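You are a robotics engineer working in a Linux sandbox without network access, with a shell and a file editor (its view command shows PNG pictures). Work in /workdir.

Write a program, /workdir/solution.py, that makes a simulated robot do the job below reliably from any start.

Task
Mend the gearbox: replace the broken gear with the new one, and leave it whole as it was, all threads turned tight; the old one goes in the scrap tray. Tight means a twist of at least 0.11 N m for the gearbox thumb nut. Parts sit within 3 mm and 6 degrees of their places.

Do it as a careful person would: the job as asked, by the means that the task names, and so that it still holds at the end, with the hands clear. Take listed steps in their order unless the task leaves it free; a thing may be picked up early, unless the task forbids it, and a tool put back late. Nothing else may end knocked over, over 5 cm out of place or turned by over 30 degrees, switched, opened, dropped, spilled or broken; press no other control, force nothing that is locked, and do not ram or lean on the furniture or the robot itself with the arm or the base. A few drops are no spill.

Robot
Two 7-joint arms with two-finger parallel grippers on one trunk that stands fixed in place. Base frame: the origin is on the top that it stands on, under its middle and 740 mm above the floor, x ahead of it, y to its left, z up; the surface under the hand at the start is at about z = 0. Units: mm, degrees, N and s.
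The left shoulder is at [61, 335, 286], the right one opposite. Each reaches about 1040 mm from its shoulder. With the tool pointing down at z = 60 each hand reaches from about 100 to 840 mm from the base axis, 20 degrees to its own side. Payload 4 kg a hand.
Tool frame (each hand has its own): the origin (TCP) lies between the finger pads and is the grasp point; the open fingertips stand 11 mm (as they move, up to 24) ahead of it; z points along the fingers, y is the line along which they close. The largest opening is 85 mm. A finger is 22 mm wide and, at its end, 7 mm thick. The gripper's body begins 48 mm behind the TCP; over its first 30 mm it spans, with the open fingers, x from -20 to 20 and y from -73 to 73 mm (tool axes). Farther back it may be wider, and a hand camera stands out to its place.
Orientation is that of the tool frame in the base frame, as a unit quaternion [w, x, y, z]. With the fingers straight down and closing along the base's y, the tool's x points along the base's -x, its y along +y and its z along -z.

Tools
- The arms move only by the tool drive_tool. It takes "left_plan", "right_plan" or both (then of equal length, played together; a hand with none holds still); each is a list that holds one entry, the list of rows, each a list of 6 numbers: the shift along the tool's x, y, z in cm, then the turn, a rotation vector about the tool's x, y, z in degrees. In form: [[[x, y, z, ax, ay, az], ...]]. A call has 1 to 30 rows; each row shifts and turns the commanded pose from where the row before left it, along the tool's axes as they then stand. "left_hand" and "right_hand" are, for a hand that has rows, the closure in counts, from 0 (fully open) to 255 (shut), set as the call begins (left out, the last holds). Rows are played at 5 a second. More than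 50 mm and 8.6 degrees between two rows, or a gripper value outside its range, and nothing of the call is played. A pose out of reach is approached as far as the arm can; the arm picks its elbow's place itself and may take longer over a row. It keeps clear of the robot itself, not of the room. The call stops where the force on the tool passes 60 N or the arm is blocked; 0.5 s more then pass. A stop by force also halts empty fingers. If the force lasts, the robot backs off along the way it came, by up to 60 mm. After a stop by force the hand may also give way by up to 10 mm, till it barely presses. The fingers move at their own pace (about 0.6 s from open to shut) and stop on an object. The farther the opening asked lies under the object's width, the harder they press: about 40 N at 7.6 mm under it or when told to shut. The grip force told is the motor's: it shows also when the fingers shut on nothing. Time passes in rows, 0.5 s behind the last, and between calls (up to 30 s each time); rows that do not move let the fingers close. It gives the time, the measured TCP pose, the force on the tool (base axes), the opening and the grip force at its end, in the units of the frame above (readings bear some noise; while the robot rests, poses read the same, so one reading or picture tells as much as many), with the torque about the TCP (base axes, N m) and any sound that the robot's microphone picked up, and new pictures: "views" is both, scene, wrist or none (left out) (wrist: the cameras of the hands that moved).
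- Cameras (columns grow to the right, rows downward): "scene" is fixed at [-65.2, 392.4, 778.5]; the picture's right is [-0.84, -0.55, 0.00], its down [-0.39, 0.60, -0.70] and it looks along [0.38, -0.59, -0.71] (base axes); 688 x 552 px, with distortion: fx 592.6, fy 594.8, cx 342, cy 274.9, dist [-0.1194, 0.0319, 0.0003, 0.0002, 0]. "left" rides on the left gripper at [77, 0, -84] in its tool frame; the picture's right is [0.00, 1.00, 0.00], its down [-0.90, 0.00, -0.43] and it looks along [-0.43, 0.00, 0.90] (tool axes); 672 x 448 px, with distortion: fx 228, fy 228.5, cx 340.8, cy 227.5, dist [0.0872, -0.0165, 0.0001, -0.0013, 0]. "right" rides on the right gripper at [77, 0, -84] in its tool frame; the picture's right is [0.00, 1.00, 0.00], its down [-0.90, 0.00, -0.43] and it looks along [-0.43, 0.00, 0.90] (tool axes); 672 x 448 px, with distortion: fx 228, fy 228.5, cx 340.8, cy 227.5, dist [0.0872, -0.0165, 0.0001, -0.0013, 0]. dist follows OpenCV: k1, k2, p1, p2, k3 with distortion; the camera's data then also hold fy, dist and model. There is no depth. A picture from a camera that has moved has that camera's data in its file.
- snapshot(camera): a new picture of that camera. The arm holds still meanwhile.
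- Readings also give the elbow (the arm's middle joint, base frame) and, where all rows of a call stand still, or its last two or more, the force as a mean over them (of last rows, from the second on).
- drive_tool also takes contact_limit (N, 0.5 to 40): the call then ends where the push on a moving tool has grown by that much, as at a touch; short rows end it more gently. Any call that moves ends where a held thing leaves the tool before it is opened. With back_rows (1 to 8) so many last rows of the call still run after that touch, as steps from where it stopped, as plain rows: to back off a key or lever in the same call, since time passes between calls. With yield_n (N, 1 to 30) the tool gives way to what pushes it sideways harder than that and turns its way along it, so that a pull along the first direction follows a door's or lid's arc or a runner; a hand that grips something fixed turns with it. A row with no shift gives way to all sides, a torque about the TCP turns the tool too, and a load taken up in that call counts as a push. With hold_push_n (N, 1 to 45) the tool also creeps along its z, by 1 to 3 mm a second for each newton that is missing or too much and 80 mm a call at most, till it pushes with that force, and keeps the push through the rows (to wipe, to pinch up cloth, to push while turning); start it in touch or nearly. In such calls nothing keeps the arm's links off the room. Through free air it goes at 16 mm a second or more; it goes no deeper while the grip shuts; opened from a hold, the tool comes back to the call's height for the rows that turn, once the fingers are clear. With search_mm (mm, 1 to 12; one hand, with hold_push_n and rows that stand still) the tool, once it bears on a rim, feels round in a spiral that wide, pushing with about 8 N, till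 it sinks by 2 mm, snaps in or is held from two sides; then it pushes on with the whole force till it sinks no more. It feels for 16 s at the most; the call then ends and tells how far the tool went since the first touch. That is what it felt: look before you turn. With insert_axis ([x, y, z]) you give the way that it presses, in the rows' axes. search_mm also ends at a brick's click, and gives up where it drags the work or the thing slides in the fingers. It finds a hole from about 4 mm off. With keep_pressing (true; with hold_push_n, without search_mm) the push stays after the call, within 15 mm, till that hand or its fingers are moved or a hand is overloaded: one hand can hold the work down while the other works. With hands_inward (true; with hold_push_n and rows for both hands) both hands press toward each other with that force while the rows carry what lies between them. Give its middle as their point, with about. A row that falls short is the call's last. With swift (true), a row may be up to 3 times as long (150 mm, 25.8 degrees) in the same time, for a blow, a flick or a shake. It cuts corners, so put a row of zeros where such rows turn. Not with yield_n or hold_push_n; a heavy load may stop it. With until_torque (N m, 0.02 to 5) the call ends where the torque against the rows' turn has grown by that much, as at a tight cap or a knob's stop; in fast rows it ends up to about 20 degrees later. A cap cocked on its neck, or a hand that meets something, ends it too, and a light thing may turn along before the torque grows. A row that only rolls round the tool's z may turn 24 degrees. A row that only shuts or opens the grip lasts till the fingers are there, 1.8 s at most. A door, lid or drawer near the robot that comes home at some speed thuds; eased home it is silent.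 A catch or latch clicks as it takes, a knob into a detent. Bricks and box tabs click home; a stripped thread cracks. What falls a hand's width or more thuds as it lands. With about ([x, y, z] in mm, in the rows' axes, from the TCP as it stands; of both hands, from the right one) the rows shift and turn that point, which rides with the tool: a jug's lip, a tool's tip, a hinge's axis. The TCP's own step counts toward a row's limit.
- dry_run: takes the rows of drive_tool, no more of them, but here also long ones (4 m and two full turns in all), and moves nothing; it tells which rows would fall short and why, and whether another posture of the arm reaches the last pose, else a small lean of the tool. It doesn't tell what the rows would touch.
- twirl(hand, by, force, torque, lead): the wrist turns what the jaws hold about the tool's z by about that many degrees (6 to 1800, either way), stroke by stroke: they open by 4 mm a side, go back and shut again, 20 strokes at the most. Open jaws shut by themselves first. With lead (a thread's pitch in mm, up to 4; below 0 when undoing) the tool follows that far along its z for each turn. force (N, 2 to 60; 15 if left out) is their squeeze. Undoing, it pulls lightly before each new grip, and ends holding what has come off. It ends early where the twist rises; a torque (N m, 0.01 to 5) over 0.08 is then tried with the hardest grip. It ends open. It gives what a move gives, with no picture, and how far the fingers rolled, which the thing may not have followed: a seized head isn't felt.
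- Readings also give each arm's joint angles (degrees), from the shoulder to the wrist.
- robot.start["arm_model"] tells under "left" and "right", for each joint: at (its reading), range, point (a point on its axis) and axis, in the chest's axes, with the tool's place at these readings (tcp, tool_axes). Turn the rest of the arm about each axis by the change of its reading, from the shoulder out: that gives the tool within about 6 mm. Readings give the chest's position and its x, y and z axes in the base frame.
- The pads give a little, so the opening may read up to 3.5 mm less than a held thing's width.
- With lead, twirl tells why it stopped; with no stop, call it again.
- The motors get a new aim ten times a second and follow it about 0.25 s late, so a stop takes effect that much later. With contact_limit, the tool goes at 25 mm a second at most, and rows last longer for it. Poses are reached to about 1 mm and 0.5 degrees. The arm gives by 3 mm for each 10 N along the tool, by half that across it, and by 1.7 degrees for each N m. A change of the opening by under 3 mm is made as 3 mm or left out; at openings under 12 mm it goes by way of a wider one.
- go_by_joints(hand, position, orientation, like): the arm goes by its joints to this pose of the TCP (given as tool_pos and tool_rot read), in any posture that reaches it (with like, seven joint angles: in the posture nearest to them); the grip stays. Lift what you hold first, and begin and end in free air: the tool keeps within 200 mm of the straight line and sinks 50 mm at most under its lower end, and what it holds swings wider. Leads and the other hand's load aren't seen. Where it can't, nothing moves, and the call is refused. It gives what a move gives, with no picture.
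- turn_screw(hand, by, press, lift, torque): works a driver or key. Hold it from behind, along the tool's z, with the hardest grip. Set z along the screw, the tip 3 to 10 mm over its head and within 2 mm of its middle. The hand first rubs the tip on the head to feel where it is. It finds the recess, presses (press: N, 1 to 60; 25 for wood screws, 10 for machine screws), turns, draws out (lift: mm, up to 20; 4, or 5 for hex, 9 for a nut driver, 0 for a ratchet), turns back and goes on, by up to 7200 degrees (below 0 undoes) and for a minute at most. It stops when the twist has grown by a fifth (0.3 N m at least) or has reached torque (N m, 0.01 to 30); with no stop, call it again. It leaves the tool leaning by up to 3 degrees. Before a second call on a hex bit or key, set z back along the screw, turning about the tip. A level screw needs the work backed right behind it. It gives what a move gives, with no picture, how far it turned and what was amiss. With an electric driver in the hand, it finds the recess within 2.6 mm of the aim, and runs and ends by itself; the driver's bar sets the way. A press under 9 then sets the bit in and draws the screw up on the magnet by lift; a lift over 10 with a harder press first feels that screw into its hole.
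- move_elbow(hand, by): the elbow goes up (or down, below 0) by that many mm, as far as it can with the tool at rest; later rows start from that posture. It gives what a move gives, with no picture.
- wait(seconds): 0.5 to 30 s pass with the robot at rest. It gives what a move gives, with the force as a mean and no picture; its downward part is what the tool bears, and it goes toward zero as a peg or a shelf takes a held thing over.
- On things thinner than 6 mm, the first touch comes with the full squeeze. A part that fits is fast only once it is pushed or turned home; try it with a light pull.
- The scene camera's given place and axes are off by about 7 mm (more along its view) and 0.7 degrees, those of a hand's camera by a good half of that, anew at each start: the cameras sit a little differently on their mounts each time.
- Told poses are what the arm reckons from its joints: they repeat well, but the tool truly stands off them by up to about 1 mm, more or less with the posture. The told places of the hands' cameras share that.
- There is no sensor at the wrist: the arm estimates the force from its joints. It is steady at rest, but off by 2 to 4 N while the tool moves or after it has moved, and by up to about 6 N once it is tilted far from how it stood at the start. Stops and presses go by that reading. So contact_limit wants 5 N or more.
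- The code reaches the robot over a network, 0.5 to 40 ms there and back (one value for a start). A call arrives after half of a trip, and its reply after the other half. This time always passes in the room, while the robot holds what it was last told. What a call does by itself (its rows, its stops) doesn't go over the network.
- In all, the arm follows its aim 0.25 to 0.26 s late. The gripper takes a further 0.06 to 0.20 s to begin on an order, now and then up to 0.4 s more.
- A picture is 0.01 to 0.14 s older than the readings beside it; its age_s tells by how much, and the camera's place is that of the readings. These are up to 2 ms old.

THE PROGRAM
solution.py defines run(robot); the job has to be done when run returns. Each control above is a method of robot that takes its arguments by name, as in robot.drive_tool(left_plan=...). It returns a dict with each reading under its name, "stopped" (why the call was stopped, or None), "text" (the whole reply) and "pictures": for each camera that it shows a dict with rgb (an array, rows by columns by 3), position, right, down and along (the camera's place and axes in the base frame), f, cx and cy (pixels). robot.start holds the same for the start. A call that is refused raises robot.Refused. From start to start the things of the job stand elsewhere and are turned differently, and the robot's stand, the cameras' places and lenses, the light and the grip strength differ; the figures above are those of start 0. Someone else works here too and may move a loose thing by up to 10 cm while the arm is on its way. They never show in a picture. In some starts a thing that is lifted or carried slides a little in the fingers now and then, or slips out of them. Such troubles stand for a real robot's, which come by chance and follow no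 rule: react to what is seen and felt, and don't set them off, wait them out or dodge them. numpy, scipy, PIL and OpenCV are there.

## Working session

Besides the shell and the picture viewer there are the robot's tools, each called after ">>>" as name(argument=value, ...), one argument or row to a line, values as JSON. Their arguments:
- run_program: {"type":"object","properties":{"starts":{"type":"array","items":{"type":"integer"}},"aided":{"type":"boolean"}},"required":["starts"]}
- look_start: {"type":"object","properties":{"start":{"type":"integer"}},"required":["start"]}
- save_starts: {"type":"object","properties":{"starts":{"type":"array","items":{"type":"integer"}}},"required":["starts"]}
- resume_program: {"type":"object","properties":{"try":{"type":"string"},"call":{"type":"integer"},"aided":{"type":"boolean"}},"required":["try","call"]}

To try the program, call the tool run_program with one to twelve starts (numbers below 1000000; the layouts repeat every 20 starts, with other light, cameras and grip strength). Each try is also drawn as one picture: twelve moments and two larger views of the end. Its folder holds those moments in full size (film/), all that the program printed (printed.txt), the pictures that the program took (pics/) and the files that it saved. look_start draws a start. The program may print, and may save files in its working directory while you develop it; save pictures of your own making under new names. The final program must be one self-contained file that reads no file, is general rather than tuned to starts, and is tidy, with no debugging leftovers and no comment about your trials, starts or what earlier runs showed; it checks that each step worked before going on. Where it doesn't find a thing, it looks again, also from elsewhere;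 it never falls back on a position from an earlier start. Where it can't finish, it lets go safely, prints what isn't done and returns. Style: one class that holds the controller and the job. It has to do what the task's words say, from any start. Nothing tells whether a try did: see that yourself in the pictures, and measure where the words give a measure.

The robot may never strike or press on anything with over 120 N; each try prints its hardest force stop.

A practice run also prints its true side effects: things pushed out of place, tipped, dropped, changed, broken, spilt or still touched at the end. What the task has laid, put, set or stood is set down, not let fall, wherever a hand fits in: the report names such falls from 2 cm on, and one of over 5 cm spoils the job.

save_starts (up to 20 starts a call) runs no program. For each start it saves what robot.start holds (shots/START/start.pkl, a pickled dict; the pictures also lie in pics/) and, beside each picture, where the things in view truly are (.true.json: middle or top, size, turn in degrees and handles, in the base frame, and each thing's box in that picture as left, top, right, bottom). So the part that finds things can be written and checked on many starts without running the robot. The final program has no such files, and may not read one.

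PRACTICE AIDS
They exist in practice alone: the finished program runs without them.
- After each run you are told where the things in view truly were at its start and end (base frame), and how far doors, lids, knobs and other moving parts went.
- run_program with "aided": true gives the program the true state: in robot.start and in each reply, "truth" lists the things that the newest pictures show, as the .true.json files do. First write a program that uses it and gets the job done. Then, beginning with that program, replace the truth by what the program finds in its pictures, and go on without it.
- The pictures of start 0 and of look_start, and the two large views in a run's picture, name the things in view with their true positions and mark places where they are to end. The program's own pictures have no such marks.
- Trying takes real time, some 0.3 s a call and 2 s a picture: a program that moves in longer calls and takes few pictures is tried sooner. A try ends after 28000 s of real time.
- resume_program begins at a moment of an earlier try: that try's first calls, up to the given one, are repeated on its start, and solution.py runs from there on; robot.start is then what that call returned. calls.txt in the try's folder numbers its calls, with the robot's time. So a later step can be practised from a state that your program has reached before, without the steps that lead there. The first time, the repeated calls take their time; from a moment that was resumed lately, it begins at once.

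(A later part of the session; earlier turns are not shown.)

```bash
cd /workdir/runs; cut -c1-250 014_start1/printed.txt | sed -n 25,190p
```

```text
park nutB [ 336. -292.] 48.0
  55.8 go       r [338.6  -0.7 141.1] yaw -90.2 e [ 0.6 -0.7  1.1] [ 0.2 -0.  -0.2] F [0.1, -0.4, -0.3] Tz 0.12 w 85.3 0.0 j [19 52] 
  57.0 go       r [337.5  37.7 125.9] yaw -90.2 e [ 0.1 -0.4  0.9] [ 0.2 -0.  -0.2] F [-0.3, 0.8, -0.1] Tz 0.04 w 64.4 0.0 j [18 49] 
    TRUTH 11 seated wheel [338.0, 38.0, 74.0] -90.0 tilt 0 in tool [ 0.2  0.5 51.9]
  58.2 go       r [337.8  37.8  93.7] yaw -90.2 e [ 0.4 -0.3  0.7] [ 0.2 -0.  -0.2] F [-0.7, -2.7, -0.9] Tz 0.08 w 64.4 0.1 j [17 49] 
  59.9 dither   r [337.8  37.8  94.5] yaw -90.2 e [ 0.4 -0.3  1.5] [ 0.2 -0.1 -0.2] F [-0.1, -1.9, -0.7] Tz 0.1 w 64.4 0.0 j [16 49] 
  61.5 grip     r [337.9  37.8  94.5] yaw -90.2 e [ 0.5 -0.3  1.5] [ 0.2 -0.1 -0.2] F [-0.1, -1.9, -0.6] Tz 0.1 w 47.9 39.6 j [16 49] 
    TRUTH 12 grasped wheel [338.0, 38.0, 74.0] -90.0 tilt 0 in tool [ 0.1  0.1 20.5]
  63.7 go       r [337.   37.6 110.3] yaw -90.2 e [-0.4 -0.5  1.3] [ 0.2 -0.1 -0.2] F [0.3, -0.2, -1.2] Tz 0.02 w 47.9 39.8 j [18 50] 
    TEXT heard: pop
    TRUTH 13 held wheel [337.0, 38.0, 89.0] -90.0 tilt 0 in tool [ 0.3 -0.  21.3]
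  64.8 go       r [337.5  38.2 116.3] yaw -90.2 e [0.1 0.1 1.3] [ 0.2 -0.1 -0.2] F [0.9, 0.1, -0.9] Tz 0.03 w 47.9 39.4 j [18 50] 
    TRUTH 14 held wheel [338.0, 38.0, 95.0] -90.0 tilt 0 in tool [-0.3  0.5 21.3]
  66.2 go       r [336.2 204.  116.4] yaw -90.2 e [0.2 0.  1.4] [ 0.1 -0.1 -0.2] F [-0.4, -1.8, -2.3] Tz -0.07 w 47.9 39.1 j [18 37] 
    TRUTH 15 over wheel [336.0, 204.0, 95.0] -90.0 tilt 0 in tool [-0.  -0.2 21.4]
  67.3 go       r [336.7 203.7  41.4] yaw -90.2 e [ 0.7 -0.3  1.4] [ 0.2 -0.1 -0.2] F [0.2, -0.4, -1.8] Tz 0.15 w 47.9 39.8 j [17 38] 
  69.1 go       r [336.3 203.5  31.6] yaw -90.2 e [ 0.3 -0.5  9.6] [ 0.2 -0.1 -0.2] F [0.1, 0.1, 0.6] Tz 0.11 w 47.9 39.6 j [17 38] stopped in row 6 (right hand): the force on the tool changed by as much as was asked; the commanded pose now lies on t
    TRUTH 16 down wheel [336.0, 204.0, 11.0] -90.0 tilt 0 in tool [ 0.4 -0.3 20.6]
  70.2 grip     r [336.3 203.4  31.5] yaw -90.2 e [ 0.3 -0.6 -0.1] [ 0.1 -0.1 -0.2] F [0.1, 0.4, 0.2] Tz 0.12 w 63.7 0.0 j [17 38] 
  71.0 go       r [336.2 203.7  69.5] yaw -90.2 e [ 0.2 -0.3 -0.5] [ 0.1 -0.1 -0.2] F [-0.3, -2.2, -1.9] Tz 0.05 w 63.7 0.0 j [17 38] 
    TRUTH 17 parked wheel [336.0, 204.0, 11.0] -90.0 tilt 0 in tool [ 0.2 -0.3 58.5]
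  72.0 go       r [336.5 203.8 125.1] yaw -90.2 e [ 0.5 -0.2  0.1] [ 0.2 -0.1 -0.2] F [-0.7, -0.7, -1.6] Tz 0.02 w 63.7 0.1 j [17 36] 
  72.7 go       r [336.4 203.9 124.8] yaw -90.2 e [ 0.4 -0.1 -0.2] [ 0.2 -0.1 -0.2] F [-0.6, -1.0, -1.0] Tz 0.01 w 63.7 0.1 j [17 36] 
  74.6 go       r [338.3  89.  123.9] yaw -90.0 e [ 0.9  0.1 -1.1] [-0.2  0.  -0. ] F [-0.4, 0.6, -0.9] Tz 0.01 w 39.6 0.1 j [18 45] 
    TRUTH 18 seated nutA [338.0, 89.0, 66.0] -90.0 tilt 0 in tool [ 0.2 -0.3 57.9]
  75.9 go       r [338.2  89.2  85.5] yaw -90.0 e [ 0.8  0.3 -0.5] [-0.1  0.1 -0. ] F [-0.2, -1.2, 0.8] Tz 0.11 w 39.6 0.0 j [16 46] 
  78.8 raw      r [338.   88.7  84.9] yaw 116.7 e [ 0.6 -0.2 -1.1] [ 0.1 -0.1  0.2] F [0.7, -0.7, -0.7] Tz 0.17 w 31.7 0.0 j [ 69 -74] 
  80.6 dither   r [338.   89.2  85.2] yaw 116.6 e [ 0.6  0.3 -0.8] [ 0.3 -0.   0.1] F [0.0, -0.3, -0.6] Tz 0.05 w 31.7 0.0 j [ 69 -74] 
  85.9 undo     r [338.4  88.6  86.1] yaw 32.6 e [ 1.  -0.3 -4.6] [-0.1 -0.   0.1] F [1.3, -2.8, -10.1] Tz 0.02 w 22.3 39.9 j [-62 114] 
  90.7 back     r [337.9  89.2  86.7] yaw 116.0 e [ 0.5  0.3 -0. ] [ 0.2 -0.3 -0.5] F [-0.9, -0.1, -1.3] Tz 0.09 w 32.0 0.0 j [ 68 -76] 
  96.1 undo     r [338.4  88.5  87.1] yaw 32.5 e [ 1.  -0.4 -4.3] [ 0. -0.  0.] F [0.8, -1.0, -12.6] Tz 0.1 w 22.3 20.0 j [-66 112] 
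 101.6 back     r [337.5  88.4  88.6] yaw 116.7 e [ 0.1 -0.5  1.2] [0.1 0.1 0.2] F [-0.3, 0.1, 0.1] Tz 0.0 w 32.4 0.0 j [ 63 -78] 
 107.0 undo     r [337.8  88.2  89.1] yaw 32.6 e [ 0.4 -0.7 -3.1] [ 0.  -0.   0.1] F [0.4, 2.3, -12.1] Tz 0.04 w 22.3 19.7 j [-62 114] 
 111.7 back     r [337.2  89.2  90.4] yaw 116.2 e [-0.2  0.3  2.2] [ 0.1  0.1 -0.2] F [0.4, -0.4, -0.7] Tz 0.1 w 32.4 0.1 j [ 68 -76] 
 116.9 undo     r [338.   88.5  89.8] yaw 32.6 e [ 0.6 -0.4 -3.1] [0.  0.4 0.1] F [-3.2, 2.4, -11.8] Tz 0.1 w 22.0 19.6 j [-66 112] 
 121.7 back     r [337.4  88.7  90.2] yaw 116.4 e [ 0.  -0.2  1.3] [ 0.3 -0.2 -0.1] F [-0.7, 0.2, -1.2] Tz 0.08 w 32.4 0.0 j [ 64 -78] 
 127.0 undo     r [337.8  88.1  91.2] yaw 32.8 e [ 0.4 -0.8 -2.4] [0.3 0.1 0.3] F [-0.6, 1.4, -11.9] Tz 0.08 w 22.0 19.2 j [-62 115] 
 131.8 back     r [337.4  88.7  91.8] yaw 116.0 e [ 0.  -0.2  2.2] [ 0.1  0.2 -0.5] F [0.7, -0.4, -0.2] Tz 0.06 w 32.4 0.0 j [ 67 -77] 
 137.0 undo     r [337.7  88.1  92.5] yaw 32.5 e [ 0.3 -0.8 -1.8] [-0.1 -0.1  0. ] F [-0.8, 1.5, -10.8] Tz 0.21 w 22.3 20.2 j [-62 114] 
 141.7 back     r [337.3  89.1  92.9] yaw 116.4 e [-0.1  0.2  2.6] [ 0.3 -0.2 -0.1] F [-0.5, -0.4, 0.3] Tz -0.01 w 32.4 0.0 j [ 67 -76] 
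 147.3 undo     r [337.7  88.2  93.5] yaw 32.8 e [ 0.3 -0.7 -1.5] [-0.1 -0.   0.3] F [-1.4, 1.0, -10.8] Tz 0.06 w 22.3 19.4 j [-62 115] 
 152.2 back     r [337.3  88.8  94.5] yaw 116.4 e [-0.1 -0.1  3.5] [ 0.2 -0.1 -0.1] F [-0.9, -0.2, -0.5] Tz 0.15 w 32.4 0.1 j [ 67 -77] 
 157.4 undo     r [338.4  88.5  99.6] yaw 32.5 e [ 1.  -0.4  3.8] [0.2 0.1 0. ] F [-0.4, -1.6, 0.2] Tz 0.03 w 22.3 20.3 j [-62 115] 
    TRUTH 19 grasped nutA [338.0, 89.0, 76.0] -58.0 tilt 0 in tool [ 0.1  0.5 23.6]
 158.8 go       r [338.2  88.1 111.3] yaw 32.4 e [ 0.8 -0.8  3.7] [ 0.2  0.1 -0.1] F [-0.1, -0.6, 0.5] Tz -0.01 w 22.3 38.1 j [-63 116] 
 159.5 go       r [338.1  88.1 114.4] yaw 32.4 e [ 0.7 -0.8  3.4] [ 0.2  0.1 -0.1] F [-0.2, -1.1, -0.5] Tz 0.02 w 22.3 38.2 j [-63 116] 
    TRUTH 20 held nutA [338.0, 89.0, 90.0] -58.0 tilt 0 in tool [-0.4  0.7 24.4]
 163.3 go       r [255.8 187.5 114.7] yaw -90.2 e [-0.2 -0.5  3.7] [-0.2 -0.  -0.2] F [-0.8, 0.0, -1.3] Tz 0.08 w 22.3 38.7 j [-33   1] 
    TRUTH 21 over nutA [256.0, 188.0, 91.0] 180.0 tilt 0 in tool [ 0.6  0.2 23.7]
 164.3 go       r [256.6 187.6  39.7] yaw -90.0 e [ 0.6 -0.4  3.7] [-0.1 -0.1 -0. ] F [-1.2, -1.1, -1.3] Tz 0.09 w 22.3 38.6 j [-31  -2] 
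 166.1 go       r [256.3 187.6  30. ] yaw -90.0 e [ 0.3 -0.4 12. ] [-0.2 -0.1 -0. ] F [-0.4, -0.9, -0.4] Tz 0.14 w 22.3 38.2 j [-30  -2] stopped in row 6 (right hand): the force on the tool changed by as much as was asked; the commanded pose now lies
    TRUTH 22 down nutA [257.0, 188.0, 6.0] 180.0 tilt 0 in tool [ 0.5  0.7 24. ]
 167.0 grip     r [256.3 187.6  30. ] yaw -90.0 e [ 0.3 -0.4  0. ] [-0.2 -0.1 -0. ] F [-0.5, -0.8, -0.7] Tz 0.14 w 40.3 0.0 j [-30  -2] 
 167.9 go       r [256.5 187.1  65.7] yaw -90.0 e [ 0.5 -0.9 -0.3] [-0.1 -0.1 -0. ] F [0.0, -0.8, -1.1] Tz 0.11 w 40.3 0.1 j [-32  -1] 
    TRUTH 23 parked nutA [257.0, 188.0, 6.0] 180.0 tilt 0 in tool [ 1.   0.4 59.7]
 168.9 go       r [256.4 186.9 125.2] yaw -90.0 e [ 0.4 -1.1  0.2] [-0.1 -0.1 -0. ] F [0.5, -1.2, -1.0] Tz 0.11 w 40.3 0.0 j [-34   1] 
 169.6 go       r [256.2 187.1 125.2] yaw -90.0 e [ 0.2 -0.9  0.2] [-0.2 -0.1 -0. ] F [0.5, -0.8, -0.9] Tz 0.12 w 40.3 0.2 j [-34   1] 
 172.3 go       r [337.4 -89.1 124.6] yaw -90.0 e [ 0.  -0.2 -0.4] [-0.2 -0.1 -0. ] F [-1.2, -1.1, -1.0] Tz 0.05 w 40.3 0.0 j [-39  23] 
    TRUTH 24 seated nutB [338.0, -89.0, 66.0] -90.0 tilt 0 in tool [ 0.3  0.5 58.6]
 173.5 go       r [336.8 -89.3  85.5] yaw -90.0 e [-0.6 -0.4 -0.5] [-0.2 -0.  -0. ] F [-0.6, -0.1, -0.6] Tz 0.09 w 40.3 0.0 j [-35  19] 
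 176.2 raw      r [337.4 -89.   85.9] yaw 100.9 e [ 0.  -0.1 -0.1] [ 0.  -0.  -0.1] F [-0.3, -0.3, -0.2] Tz 0.03 w 32.4 0.0 j [ 46 -82] 
 178.0 dither   r [336.9 -89.2  85.6] yaw 100.9 e [-0.5 -0.3 -0.4] [ 0.1 -0.1 -0.1] F [0.1, -1.1, -0.6] Tz 0.11 w 32.4 0.1 j [ 46 -82] 
 183.2 undo     r [337.9 -89.3  86.6] yaw 17.1 e [ 0.5 -0.4 -4.1] [-0.1  0.1  0.1] F [2.5, -3.1, -11.6] Tz 0.07 w 22.0 40.1 j [-68 100] 
 188.5 back     r [337.2 -90.   86.8] yaw 100.9 e [-0.2 -1.1  0.1] [-0.2  0.1 -0.1] F [0.3, -1.2, -0.1] Tz -0.04 w 32.0 0.0 j [ 74 -62] 
 193.5 undo     r [336.7 -89.8  88.3] yaw 17.1 e [-0.7 -0.9 -3.1] [-0.1  0.3  0.1] F [1.4, 0.2, -11.8] Tz 0.09 w 22.3 18.8 j [-68 101] 
 198.0 back     r [337.2 -89.3  87.8] yaw 100.7 e [-0.2 -0.4  0.4] [ 0.2 -0.3 -0.3] F [-0.6, 0.3, 0.5] Tz 0.12 w 32.4 0.1 j [ 73 -63] 
 203.2 undo     r [337.  -89.8  89.7] yaw 17.1 e [-0.4 -0.9 -2.5] [0.1 0.1 0.1] F [3.0, 0.1, -9.7] Tz 0.14 w 22.3 19.4 j [-73  98] 
 207.7 back     r [337.5 -89.1  89.5] yaw 100.7 e [ 0.1 -0.2  1.3] [ 0.2 -0.3 -0.3] F [-0.3, -0.7, -2.0] Tz 0.09 w 32.4 0.1 j [ 72 -64] 
 212.9 undo     r [337.1 -89.8  90.6] yaw 17.0 e [-0.3 -0.9 -2.3] [ 0. -0.  0.] F [1.8, 0.9, -11.2] Tz 0.08 w 22.3 18.7 j [-70  99] 
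 217.5 back     r [337.4 -89.6  90.6] yaw 100.9 e [ 0.  -0.7  1.7] [-0.1 -0.2 -0.1] F [0.5, -1.3, -0.9] Tz 0.16 w 32.4 0.0 j [ 78 -60] 
 222.5 undo     r [337.3 -89.8  91.8] yaw 16.9 e [-0.1 -0.9 -1.8] [ 0.   0.5 -0.1] F [0.2, 1.7, -11.4] Tz 0.1 w 22.3 18.3 j [-76  96] 
 227.0 back     r [337.3 -89.6  92.3] yaw 100.9 e [-0.1 -0.7  2.7] [ 0.  -0.2 -0.1] F [1.0, -0.7, -0.9] Tz 0.1 w 32.4 0.0 j [ 74 -63] 
 231.9 undo     r [337.  -89.9  93.2] yaw 16.8 e [-0.4 -1.  -1.1] [ 0.2  0.  -0.2] F [-1.0, 1.6, -10.9] Tz 0.14 w 22.0 18.5 j [-72  98] 
 236.4 back     r [337.8 -89.4  93.1] yaw 100.6 e [ 0.4 -0.5  2.8] [ 0.1 -0.4 -0.4] F [-0.3, -1.0, 0.0] Tz 0.08 w 32.4 0.1 j [ 77 -62] 
 241.5 undo     r [337.  -90.   94.2] yaw 17.1 e [-0.4 -1.1 -0.8] [0.2 0.1 0.1] F [0.2, 1.0, -11.3] Tz 0.04 w 22.0 18.9 j [-72  99] 
    TRUTH 25 grasped nutB [338.0, -89.0, 70.0] 4.0 tilt 0 in tool [-1.3  0.6 24.2]
 242.7 go       r [336.6 -90.1  96.5] yaw 17.1 e [-0.8 -1.2 -5.7] [0.2 0.4 0.1] F [2.0, 2.6, -24.0] Tz 0.03 w 22.0 38.6 j [-73  99] 
 243.5 go       r [336.8 -90.1 114.7] yaw 17.1 e [-0.6 -1.2  3.7] [-0.1 -0.2  0.1] F [-1.5, -1.1, -1.6] Tz 0.19 w 0.0 25.5 j [-75 101] stopped in row 2 (right hand): the held thing left the tool; the commanded pose is now the measured one
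!!! LOST nutB
    TRUTH 26 lost nutB [338.0, -89.0, 70.0] 4.0 tilt 0 in tool [-1.3  0.8 44.7]
 245.0 grip     r [336.7 -89.9 114.5] yaw 17.1 e [-0.7 -1.  -0.2] [-0.1 -0.1  0.1] F [-1.6, -1.1, -1.2] Tz 0.22 w 85.3 0.0 j [-74 101] 
 246.0 go       r [336.7 -90.1 199.8] yaw 17.1 e [-0.7 -1.2 -0.2] [ 0.  -0.2  0.1] F [-1.1, -0.8, -0.9] Tz 0.14 w 85.3 0.0 j [-84 109] 
    TRUTH 27 lost2 nutB [338.0, -89.0, 70.0] 4.0 tilt 0 in tool [ -1.1   0.7 129.8]
 246.7 go       r [336.7 -90.  199.4] yaw 17.1 e [-0.7 -1.1 -0.6] [-0.1 -0.1  0.1] F [-1.3, -0.8, -0.7] Tz 0.14 w 85.3 0.0 j [-84 109] 
 250.1 go       r [336.3  -1.2 123.7] yaw -89.8 e [-1.1 -1.2 -1.3] [-0.2 -0.2  0.2] F [0.5, -1.6, 0.2] Tz 0.1 w 60.5 0.1 j [-44  11] 
    TRUTH 28 seated plate [338.0, 0.0, 55.0] -90.0 tilt 0 in tool [ 1.4  1.5 68.7]
 251.4 go       r [336.1  -1.2  73.5] yaw -89.6 e [-1.3 -1.2 -1. ] [-0.2 -0.1  0.4] F [-1.1, -0.5, -0.8] Tz 0.0 w 60.5 0.2 j [-40   6] 
 253.2 dither   r [336.3  -0.9  74.1] yaw -89.7 e [-1.1 -0.9 -0.4] [-0.2 -0.   0.3] F [-1.8, -0.6, -0.6] Tz 0.04 w 60.5 0.1 j [-40   6] 
 254.6 grip     r [337.2  -0.7  74.1] yaw -89.8 e [-0.2 -0.7 -0.4] [-0.1 -0.4  0.2] F [1.6, -0.2, -1.0] Tz 0.13 w 43.9 39.8 j [-40   6] 
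    TRUTH 29 grasped plate [337.0, 0.0, 55.0] -90.0 tilt 1 in tool [ 0.7 -0.3 19.1]
 256.8 go       r [336.7  -1.3  88.3] yaw -89.7 e [-0.7 -1.3 -2.2] [ 0.4 -0.2  0.3] F [0.8, -2.0, -6.4] Tz 0.1 w 43.9 39.7 j [-41   8] 
    TRUTH 30 held plate [337.0, 0.0, 69.0] -90.0 tilt 7 in tool [ 1.2  0.2 19.3]
 258.2 go       r [336.3  -4.4 104.7] yaw -89.7 e [-1.1 -4.4 -4.3] [ 0.  -0.2  0.3] F [2.0, -6.0, -13.8] Tz 0.21 w 43.9 39.7 j [-43   9] 
    TRUTH 31 held plate [337.0, -3.0, 86.0] -90.0 tilt 19 in tool [ 1.4  0.7 18.7]
 259.5 go       r [223.3  14.6 108.4] yaw -89.4 e [-0.7 -1.4 -0.6] [ 0.1 -0.6  0.6] F [0.5, 0.4, -1.1] Tz 0.1 w 0.0 0.6 j [-44  -7] stopped in row 3 (right hand): the held thing left the tool; the commanded pose is now the measured one
!!! LOST plate
    TRUTH 32 lost plate [293.0, -12.0, 54.0] -59.0 tilt 19 in tool [-27.5  68.9  55. ]
 260.9 grip     r [223.4  14.4 108. ] yaw -89.5 e [ 0.1 -0.2 -0.4] [-0.   0.3 -0.2] F [0.2, 0.6, -1.1] Tz 0.1 w 85.3 0.1 j [-44  -7] 
 262.0 go       r [223.1  15.  200.4] yaw -89.5 e [-0.2  0.4  0.4] [ 0.1 -0.2 -0.2] F [-0.7, -0.3, -0.5] Tz 0.05 w 85.3 0.0 j [-51   2] 
    TRUTH 33 lost2 plate [293.0, -12.0, 54.0] -59.0 tilt 19 in tool [-27.8  69.  146.7]
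 262.8 go       r [222.9  14.6 199.9] yaw -89.5 e [-0.4  0.  -0.1] [ 0.  -0.2 -0.2] F [-0.7, -0.3, -0.3] Tz 0.05 w 85.3 0.0 j [-51   2] 
 264.9 go       r [337.  -37.7 124.5] yaw -89.8 e [-0.4  0.4 -0.5] [0.1 0.1 0.2] F [-1.7, -1.3, -0.6] Tz 0.09 w 33.5 0.0 j [-45  13] 
    TRUTH 34 seated yellow [338.0, -38.0, 40.0] -90.0 tilt 0 in tool [-0.4  1.1 84.5]
 266.6 go       r [329.5 -36.9  81.5] yaw -89.3 e [-7.9  1.2  8.5] [0.2 1.2 0.6] F [-16.3, -5.0, 23.6] Tz 0.35 w 38.5 12.1 j [-42  10] 
 268.4 dither   r [329.1 -37.   81.2] yaw -89.3 e [-8.3  1.1  8.2] [0.5 1.1 0.6] F [-15.7, -5.6, 22.0] Tz 0.35 w 38.2 11.6 j [-42  10] 
 270.1 grip     r [335.6 -35.5  90.5] yaw -89.7 e [-1.8  2.6 17.5] [-0.2 -0.1  0.3] F [-7.3, -6.4, 40.3] Tz 0.1 w 0.0 30.3 j [-41  10] 
    TRUTH 35 grasped yellow [338.0, -38.0, 40.0] -90.0 tilt 0 in tool [-2.3  2.3 50.5]
 272.3 go       r [334.8 -35.9  90.6] yaw -89.8 e [-2.6  2.2  1.6] [0.1 0.2 0.2] F [-3.6, -0.2, 6.1] Tz 0.09 w 0.0 30.0 j [-42  10] 
!!! LOST yellow
    TRUTH 36 lost yellow [338.0, -38.0, 40.0] -90.0 tilt 0 in tool [-2.2  3.4 50.6]
 275.2 grip     r [334.5 -35.8  90.9] yaw -89.8 e [-2.9  2.3  1.9] [-0.   0.2  0.2] F [-0.4, -1.0, -0.1] Tz 0.1 w 85.3 0.1 j [-42  10] 
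 276.5 go       r [337.3 -37.8 200.4] yaw -89.8 e [-0.1  0.3  0.4] [-0.   0.2  0.2] F [-0.6, -1.0, -0.7] Tz -0.06 w 85.3 0.0 j [-50  20] 
    TRUTH 37 lost2 yellow [338.0, -38.0, 40.0] -90.0 tilt 0 in tool [ -0.2   1.2 160.4]
 277.7 go       r [337.6 -38.4 329.5] yaw -89.8 e [ 0.2 -0.3 -0.5] [0.1 0.1 0.2] F [0.1, -0.6, -1.4] Tz 0.15 w 85.3 0.1 j [-55  27] 
 281.0 go       r [ 450.7 -439.1  379.5] yaw -89.8 e [ 0.7  0.9 -0.5] [-0.   0.2  0.2] F [-1.0, -0.2, -0.2] Tz 0.02 w 85.3 0.1 j [-44  94] 
 283.6 go       l [330.5 170.5 329.9] yaw 90.0 e [ 0.5  0.5 -0.1] [ 0.1 -0.1  0. ] F [-0.1, -1.2, 0.1] Tz 0.12 w 85.3 0.1 j [18 60] 
 284.5 go       l [330.4 170.4 329.9] yaw 90.0 e [ 0.4  0.4 -0.1] [ 0.1 -0.1  0. ] F [0.0, -1.1, 0.2] Tz 0.12 w 85.3 0.1 j [18 60] 
 286.3 go       l [337.7   0.8 124.1] yaw 90.0 e [ 0.3  0.8 -0.9] [ 0.2 -0.1  0. ] F [-0.3, 0.7, 1.1] Tz 0.23 w 34.6 0.1 j [13 48] 
    TRUTH 38 seated broken [338.0, 0.0, 40.0] -90.0 tilt 0 in tool [ 1.2 -0.2 84.1]
 287.8 go       l [338.1   0.3  73.1] yaw 89.8 e [0.7 0.3 0.1] [-0.1 -0.1 -0.2] F [0.2, -1.8, 0.2] Tz 0.1 w 34.6 0.1 j [12 51] 
 289.5 dither   l [337.9   0.9  72.4] yaw 90.0 e [ 0.5  0.9 -0.6] [0.1 0.1 0. ] F [0.0, -1.5, 1.1] Tz 0.16 w 34.6 0.0 j [12 51] 
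 290.6 grip     l [337.9   0.9  72.4] yaw 90.0 e [ 0.5  0.9 -0.6] [0.1 0.1 0. ] F [0.1, -1.8, 1.4] Tz 0.15 w 14.0 39.4 j [12 51] 
    TRUTH 39 grasped broken [338.0, 0.0, 40.0] -90.0 tilt 0 in tool [ 0.9 -0.1 32.4]
 292.8 go       l [338.    0.6  81.4] yaw 90.0 e [ 0.6  0.6 -7.6] [0.3 0.2 0. ] F [3.0, -5.2, -17.6] Tz 0.17 w 14.0 40.2 j [12 50] 
    TRUTH 40 held broken [338.0, 0.0, 49.0] -90.0 tilt 2 in tool [ 0.8 -0.1 32.4]
 294.1 go       l [337.8   0.6 114.3] yaw 90.0 e [  0.4   0.6 -21.7] [0. 0. 0.] F [0.3, -1.6, -0.1] Tz 0.28 w 0.0 32.1 j [13 49] stopped in row 5 (left hand): the held thing left the tool; the commanded pose is now the measured one
!!! LOST broken
    TRUTH 41 lost broken [338.0, 0.0, 40.0] -93.0 tilt 0 in tool [ 0.6 -0.2 74.3]
 295.5 grip     l [337.9   0.5 114.4] yaw 90.0 e [0.5 0.5 0.1] [0. 0. 0.] F [-0.1, 0.1, 0.5] Tz 0.2 w 85.3 0.1 j [13 49] 
 297.2 go       l [337.3  -0.3 199.5] yaw 90.0 e [-0.1 -0.3 -0.5] [0. 0. 0.] F [0.2, -0.3, 1.1] Tz 0.06 w 85.3 0.1 j [13 46] 
    TRUTH 42 lost2 broken [338.0, 0.0, 40.0] -93.0 tilt 0 in tool [ -0.3  -0.7 159.5]
 297.9 go       l [337.5  -0.1 199.6] yaw 90.0 e [ 0.1 -0.1 -0.4] [0. 0. 0.] F [0.1, -0.4, 1.3] Tz 0.06 w 85.3 0.0 j [13 46] 
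 300.4 go       l [126.8 -64.8 125.1] yaw 90.0 e [-0.2 -0.8  0.1] [0. 0. 0.] F [0.5, -1.4, 0.5] Tz 0.23 w 85.3 0.0 j [ 8 15] 
    TRUTH 43 hover new [127.0, -64.0, 18.0] -155.0 tilt 0 in tool [ -0.8  -0.2 107.1]
 301.7 go       l [127.1 -64.3  81.7] yaw 90.0 e [ 0.7 -0.3  0.7] [ 0.2 -0.  -0. ] F [0.0, -0.7, 1.0] Tz -0.07 w 34.6 0.1 j [ 9 17] 
    TRUTH 44 near new [127.0, -64.0, 18.0] -155.0 tilt 0 in tool [-0.1  0.1 63.7]
 302.9 go       l [127.  -63.9  51.5] yaw 90.0 e [0.6 0.1 0.5] [ 0.2  0.  -0. ] F [-0.4, -0.6, 0.8] Tz 0.07 w 34.6 0.0 j [ 8 18] 
 304.6 dither   l [126.5 -64.2  51.3] yaw 90.0 e [ 0.1 -0.2  0.3] [ 0.2  0.1 -0. ] F [-0.2, -1.1, 0.5] Tz 0.25 w 34.6 0.0 j [ 8 18] 
    TRUTH 45 around new [127.0, -64.0, 18.0] -155.0 tilt 0 in tool [-0.1 -0.5 33.3]
 305.8 grip     l [126.5 -64.1  51.3] yaw 90.0 e [ 0.1 -0.1  0.3] [ 0.2  0.1 -0. ] F [-0.2, -1.0, 0.6] Tz 0.26 w 14.0 39.5 j [ 7 18] 
    TRUTH 46 grasped new [127.0, -64.0, 18.0] -155.0 tilt 1 in tool [ 0.  -0.5 33.3]
 308.1 go       l [126.3 -64.2 136. ] yaw 90.0 e [-0.1 -0.2  0. ] [ 0.2  0.1 -0. ] F [-0.6, -1.2, -1.6] Tz 0.18 w 14.0 39.8 j [ 9 15] 
    TRUTH 47 held new [126.0, -64.0, 103.0] -155.0 tilt 1 in tool [-0.1  0.3 33. ]
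 309.8 go       l [337.4   0.1 135.7] yaw 90.0 e [ 0.   0.1 -0.3] [ 0.2  0.  -0. ] F [-0.1, -1.7, -0.8] Tz 0.19 w 14.0 40.2 j [12 47] 
 311.6 dither   l [336.6  -0.5 135.5] yaw 90.2 e [-0.8 -0.5 -0.5] [ 0.2 -0.   0.2] F [-0.9, -0.8, -0.5] Tz 0.16 w 14.0 40.2 j [12 47] 
    TRUTH 48 over new [337.0, 0.0, 102.0] -155.0 tilt 1 in tool [-0.4 -0.4 33.5]
 314.5 go       l [337.5  -0.1 108.7] yaw 90.2 e [ 0.1 -0.1 39.7] [0.2 0.  0.2] F [0.3, -0.3, 1.0] Tz 0.29 w 14.0 39.4 j [11 48] stopped in row 12 (left hand): the force on the tool changed by as much as was asked; the commanded pose now lies on the 
    TRUTH 49 touch new [338.0, 0.0, 76.0] -155.0 tilt 0 in tool [-0.  -0.5 32.7]
!!! STUCK new
 321.9 raw      l [339.4  -1.6 108.4] yaw 89.8 e [ 2.  -1.6 -0.3] [ 0.5  0.8 -0.2] F [-0.8, -0.4, -0.5] Tz 0.23 w 14.0 40.1 j [10 48] stopped in row 3 (left hand): it sank and bears again, or is held from two sides; the commanded pose is now the meas
    TEXT the left tool went since the first touch: [2.1, -1.2, -0.2]
    TRUTH 50 touch new [339.0, -1.0, 76.0] -154.0 tilt 3 in tool [-0.3 -0.1 32.4]
 323.1 go       l [339.4  -1.6 108.4] yaw 89.8 e [ 0.   0.  39.4] [ 0.5  1.  -0. ] F [-0.5, 0.4, 0.6] Tz 0.23 w 14.0 40.2 j [10 48] stopped in row 3 (left hand): the force on the tool changed by as much as was asked; the commanded pose now lies on th
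    TRUTH 51 touch new [339.0, -1.0, 76.0] -154.0 tilt 3 in tool [-0.3 -0.1 32.4]
 324.4 grip     l [339.4  -1.7 108.3] yaw 89.8 e [ 0.  -0.1 -0.1] [0. 0. 0.] F [-0.3, 0.0, 0.2] Tz 0.23 w 33.8 0.0 j [10 48] 
 325.1 go       l [339.4  -0.9 125.4] yaw 90.0 e [0.  0.7 0.4] [ 0.2 -0.2  0.2] F [-0.8, 0.0, 0.0] Tz 0.22 w 33.8 0.1 j [10 46] 
 326.4 go       l [337.4   0.6 125. ] yaw 90.0 e [0.  0.6 0. ] [ 0.2 -0.1  0. ] F [0.3, -1.6, 1.1] Tz 0.12 w 85.3 0.1 j [10 46] 
    TRUTH 52 seated new [338.0, 0.0, 76.0] -154.0 tilt 0 in tool [ 0.8 -0.5 49. ]
 327.9 go       l [336.2   0.3 330.1] yaw 89.8 e [-1.2  0.3  0.1] [-0.2 -0.4 -0.2] F [-0.8, -0.7, -0.2] Tz 0.13 w 85.3 0.0 j [12 43] 
 330.8 go       l [447.9 441.  379.4] yaw 90.0 e [-2.1  1.  -0.6] [-0.1 -0.2  0. ] F [0.6, -1.2, 0.5] Tz 0.13 w 85.3 0.1 j [ 38 115] 
 333.5 go       r [ 331.  -170.7  330.5] yaw -89.8 e [ 1.  -0.7  0.5] [-0.   0.2  0.2] F [-0.3, -0.8, -0.8] Tz 0.05 w 85.3 0.0 j [-56  56] 
 335.0 go       r [ 330.9 -170.6  330.4] yaw -89.8 e [ 0.9 -0.6  0.4] [-0.   0.2  0.2] F [-0.3, -0.8, -0.8] Tz 0.06 w 85.3 0.0 j [-56  56] 
 336.9 go       r [336.6 -38.1 125. ] yaw -89.8 e [-1.4 -0.1 -0. ] [-0.1  0.2  0.2] F [0.3, -0.4, -0.5] Tz 0.13 w 85.3 0.0 j [-45  14] 
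    TRUTH 53 hover yellow [338.0, -38.0, 40.0] -89.0 tilt 2 in tool [ 0.2  1.8 85. ]
Traceback (most recent call last):
  File "solution.py", line 223, in run
```

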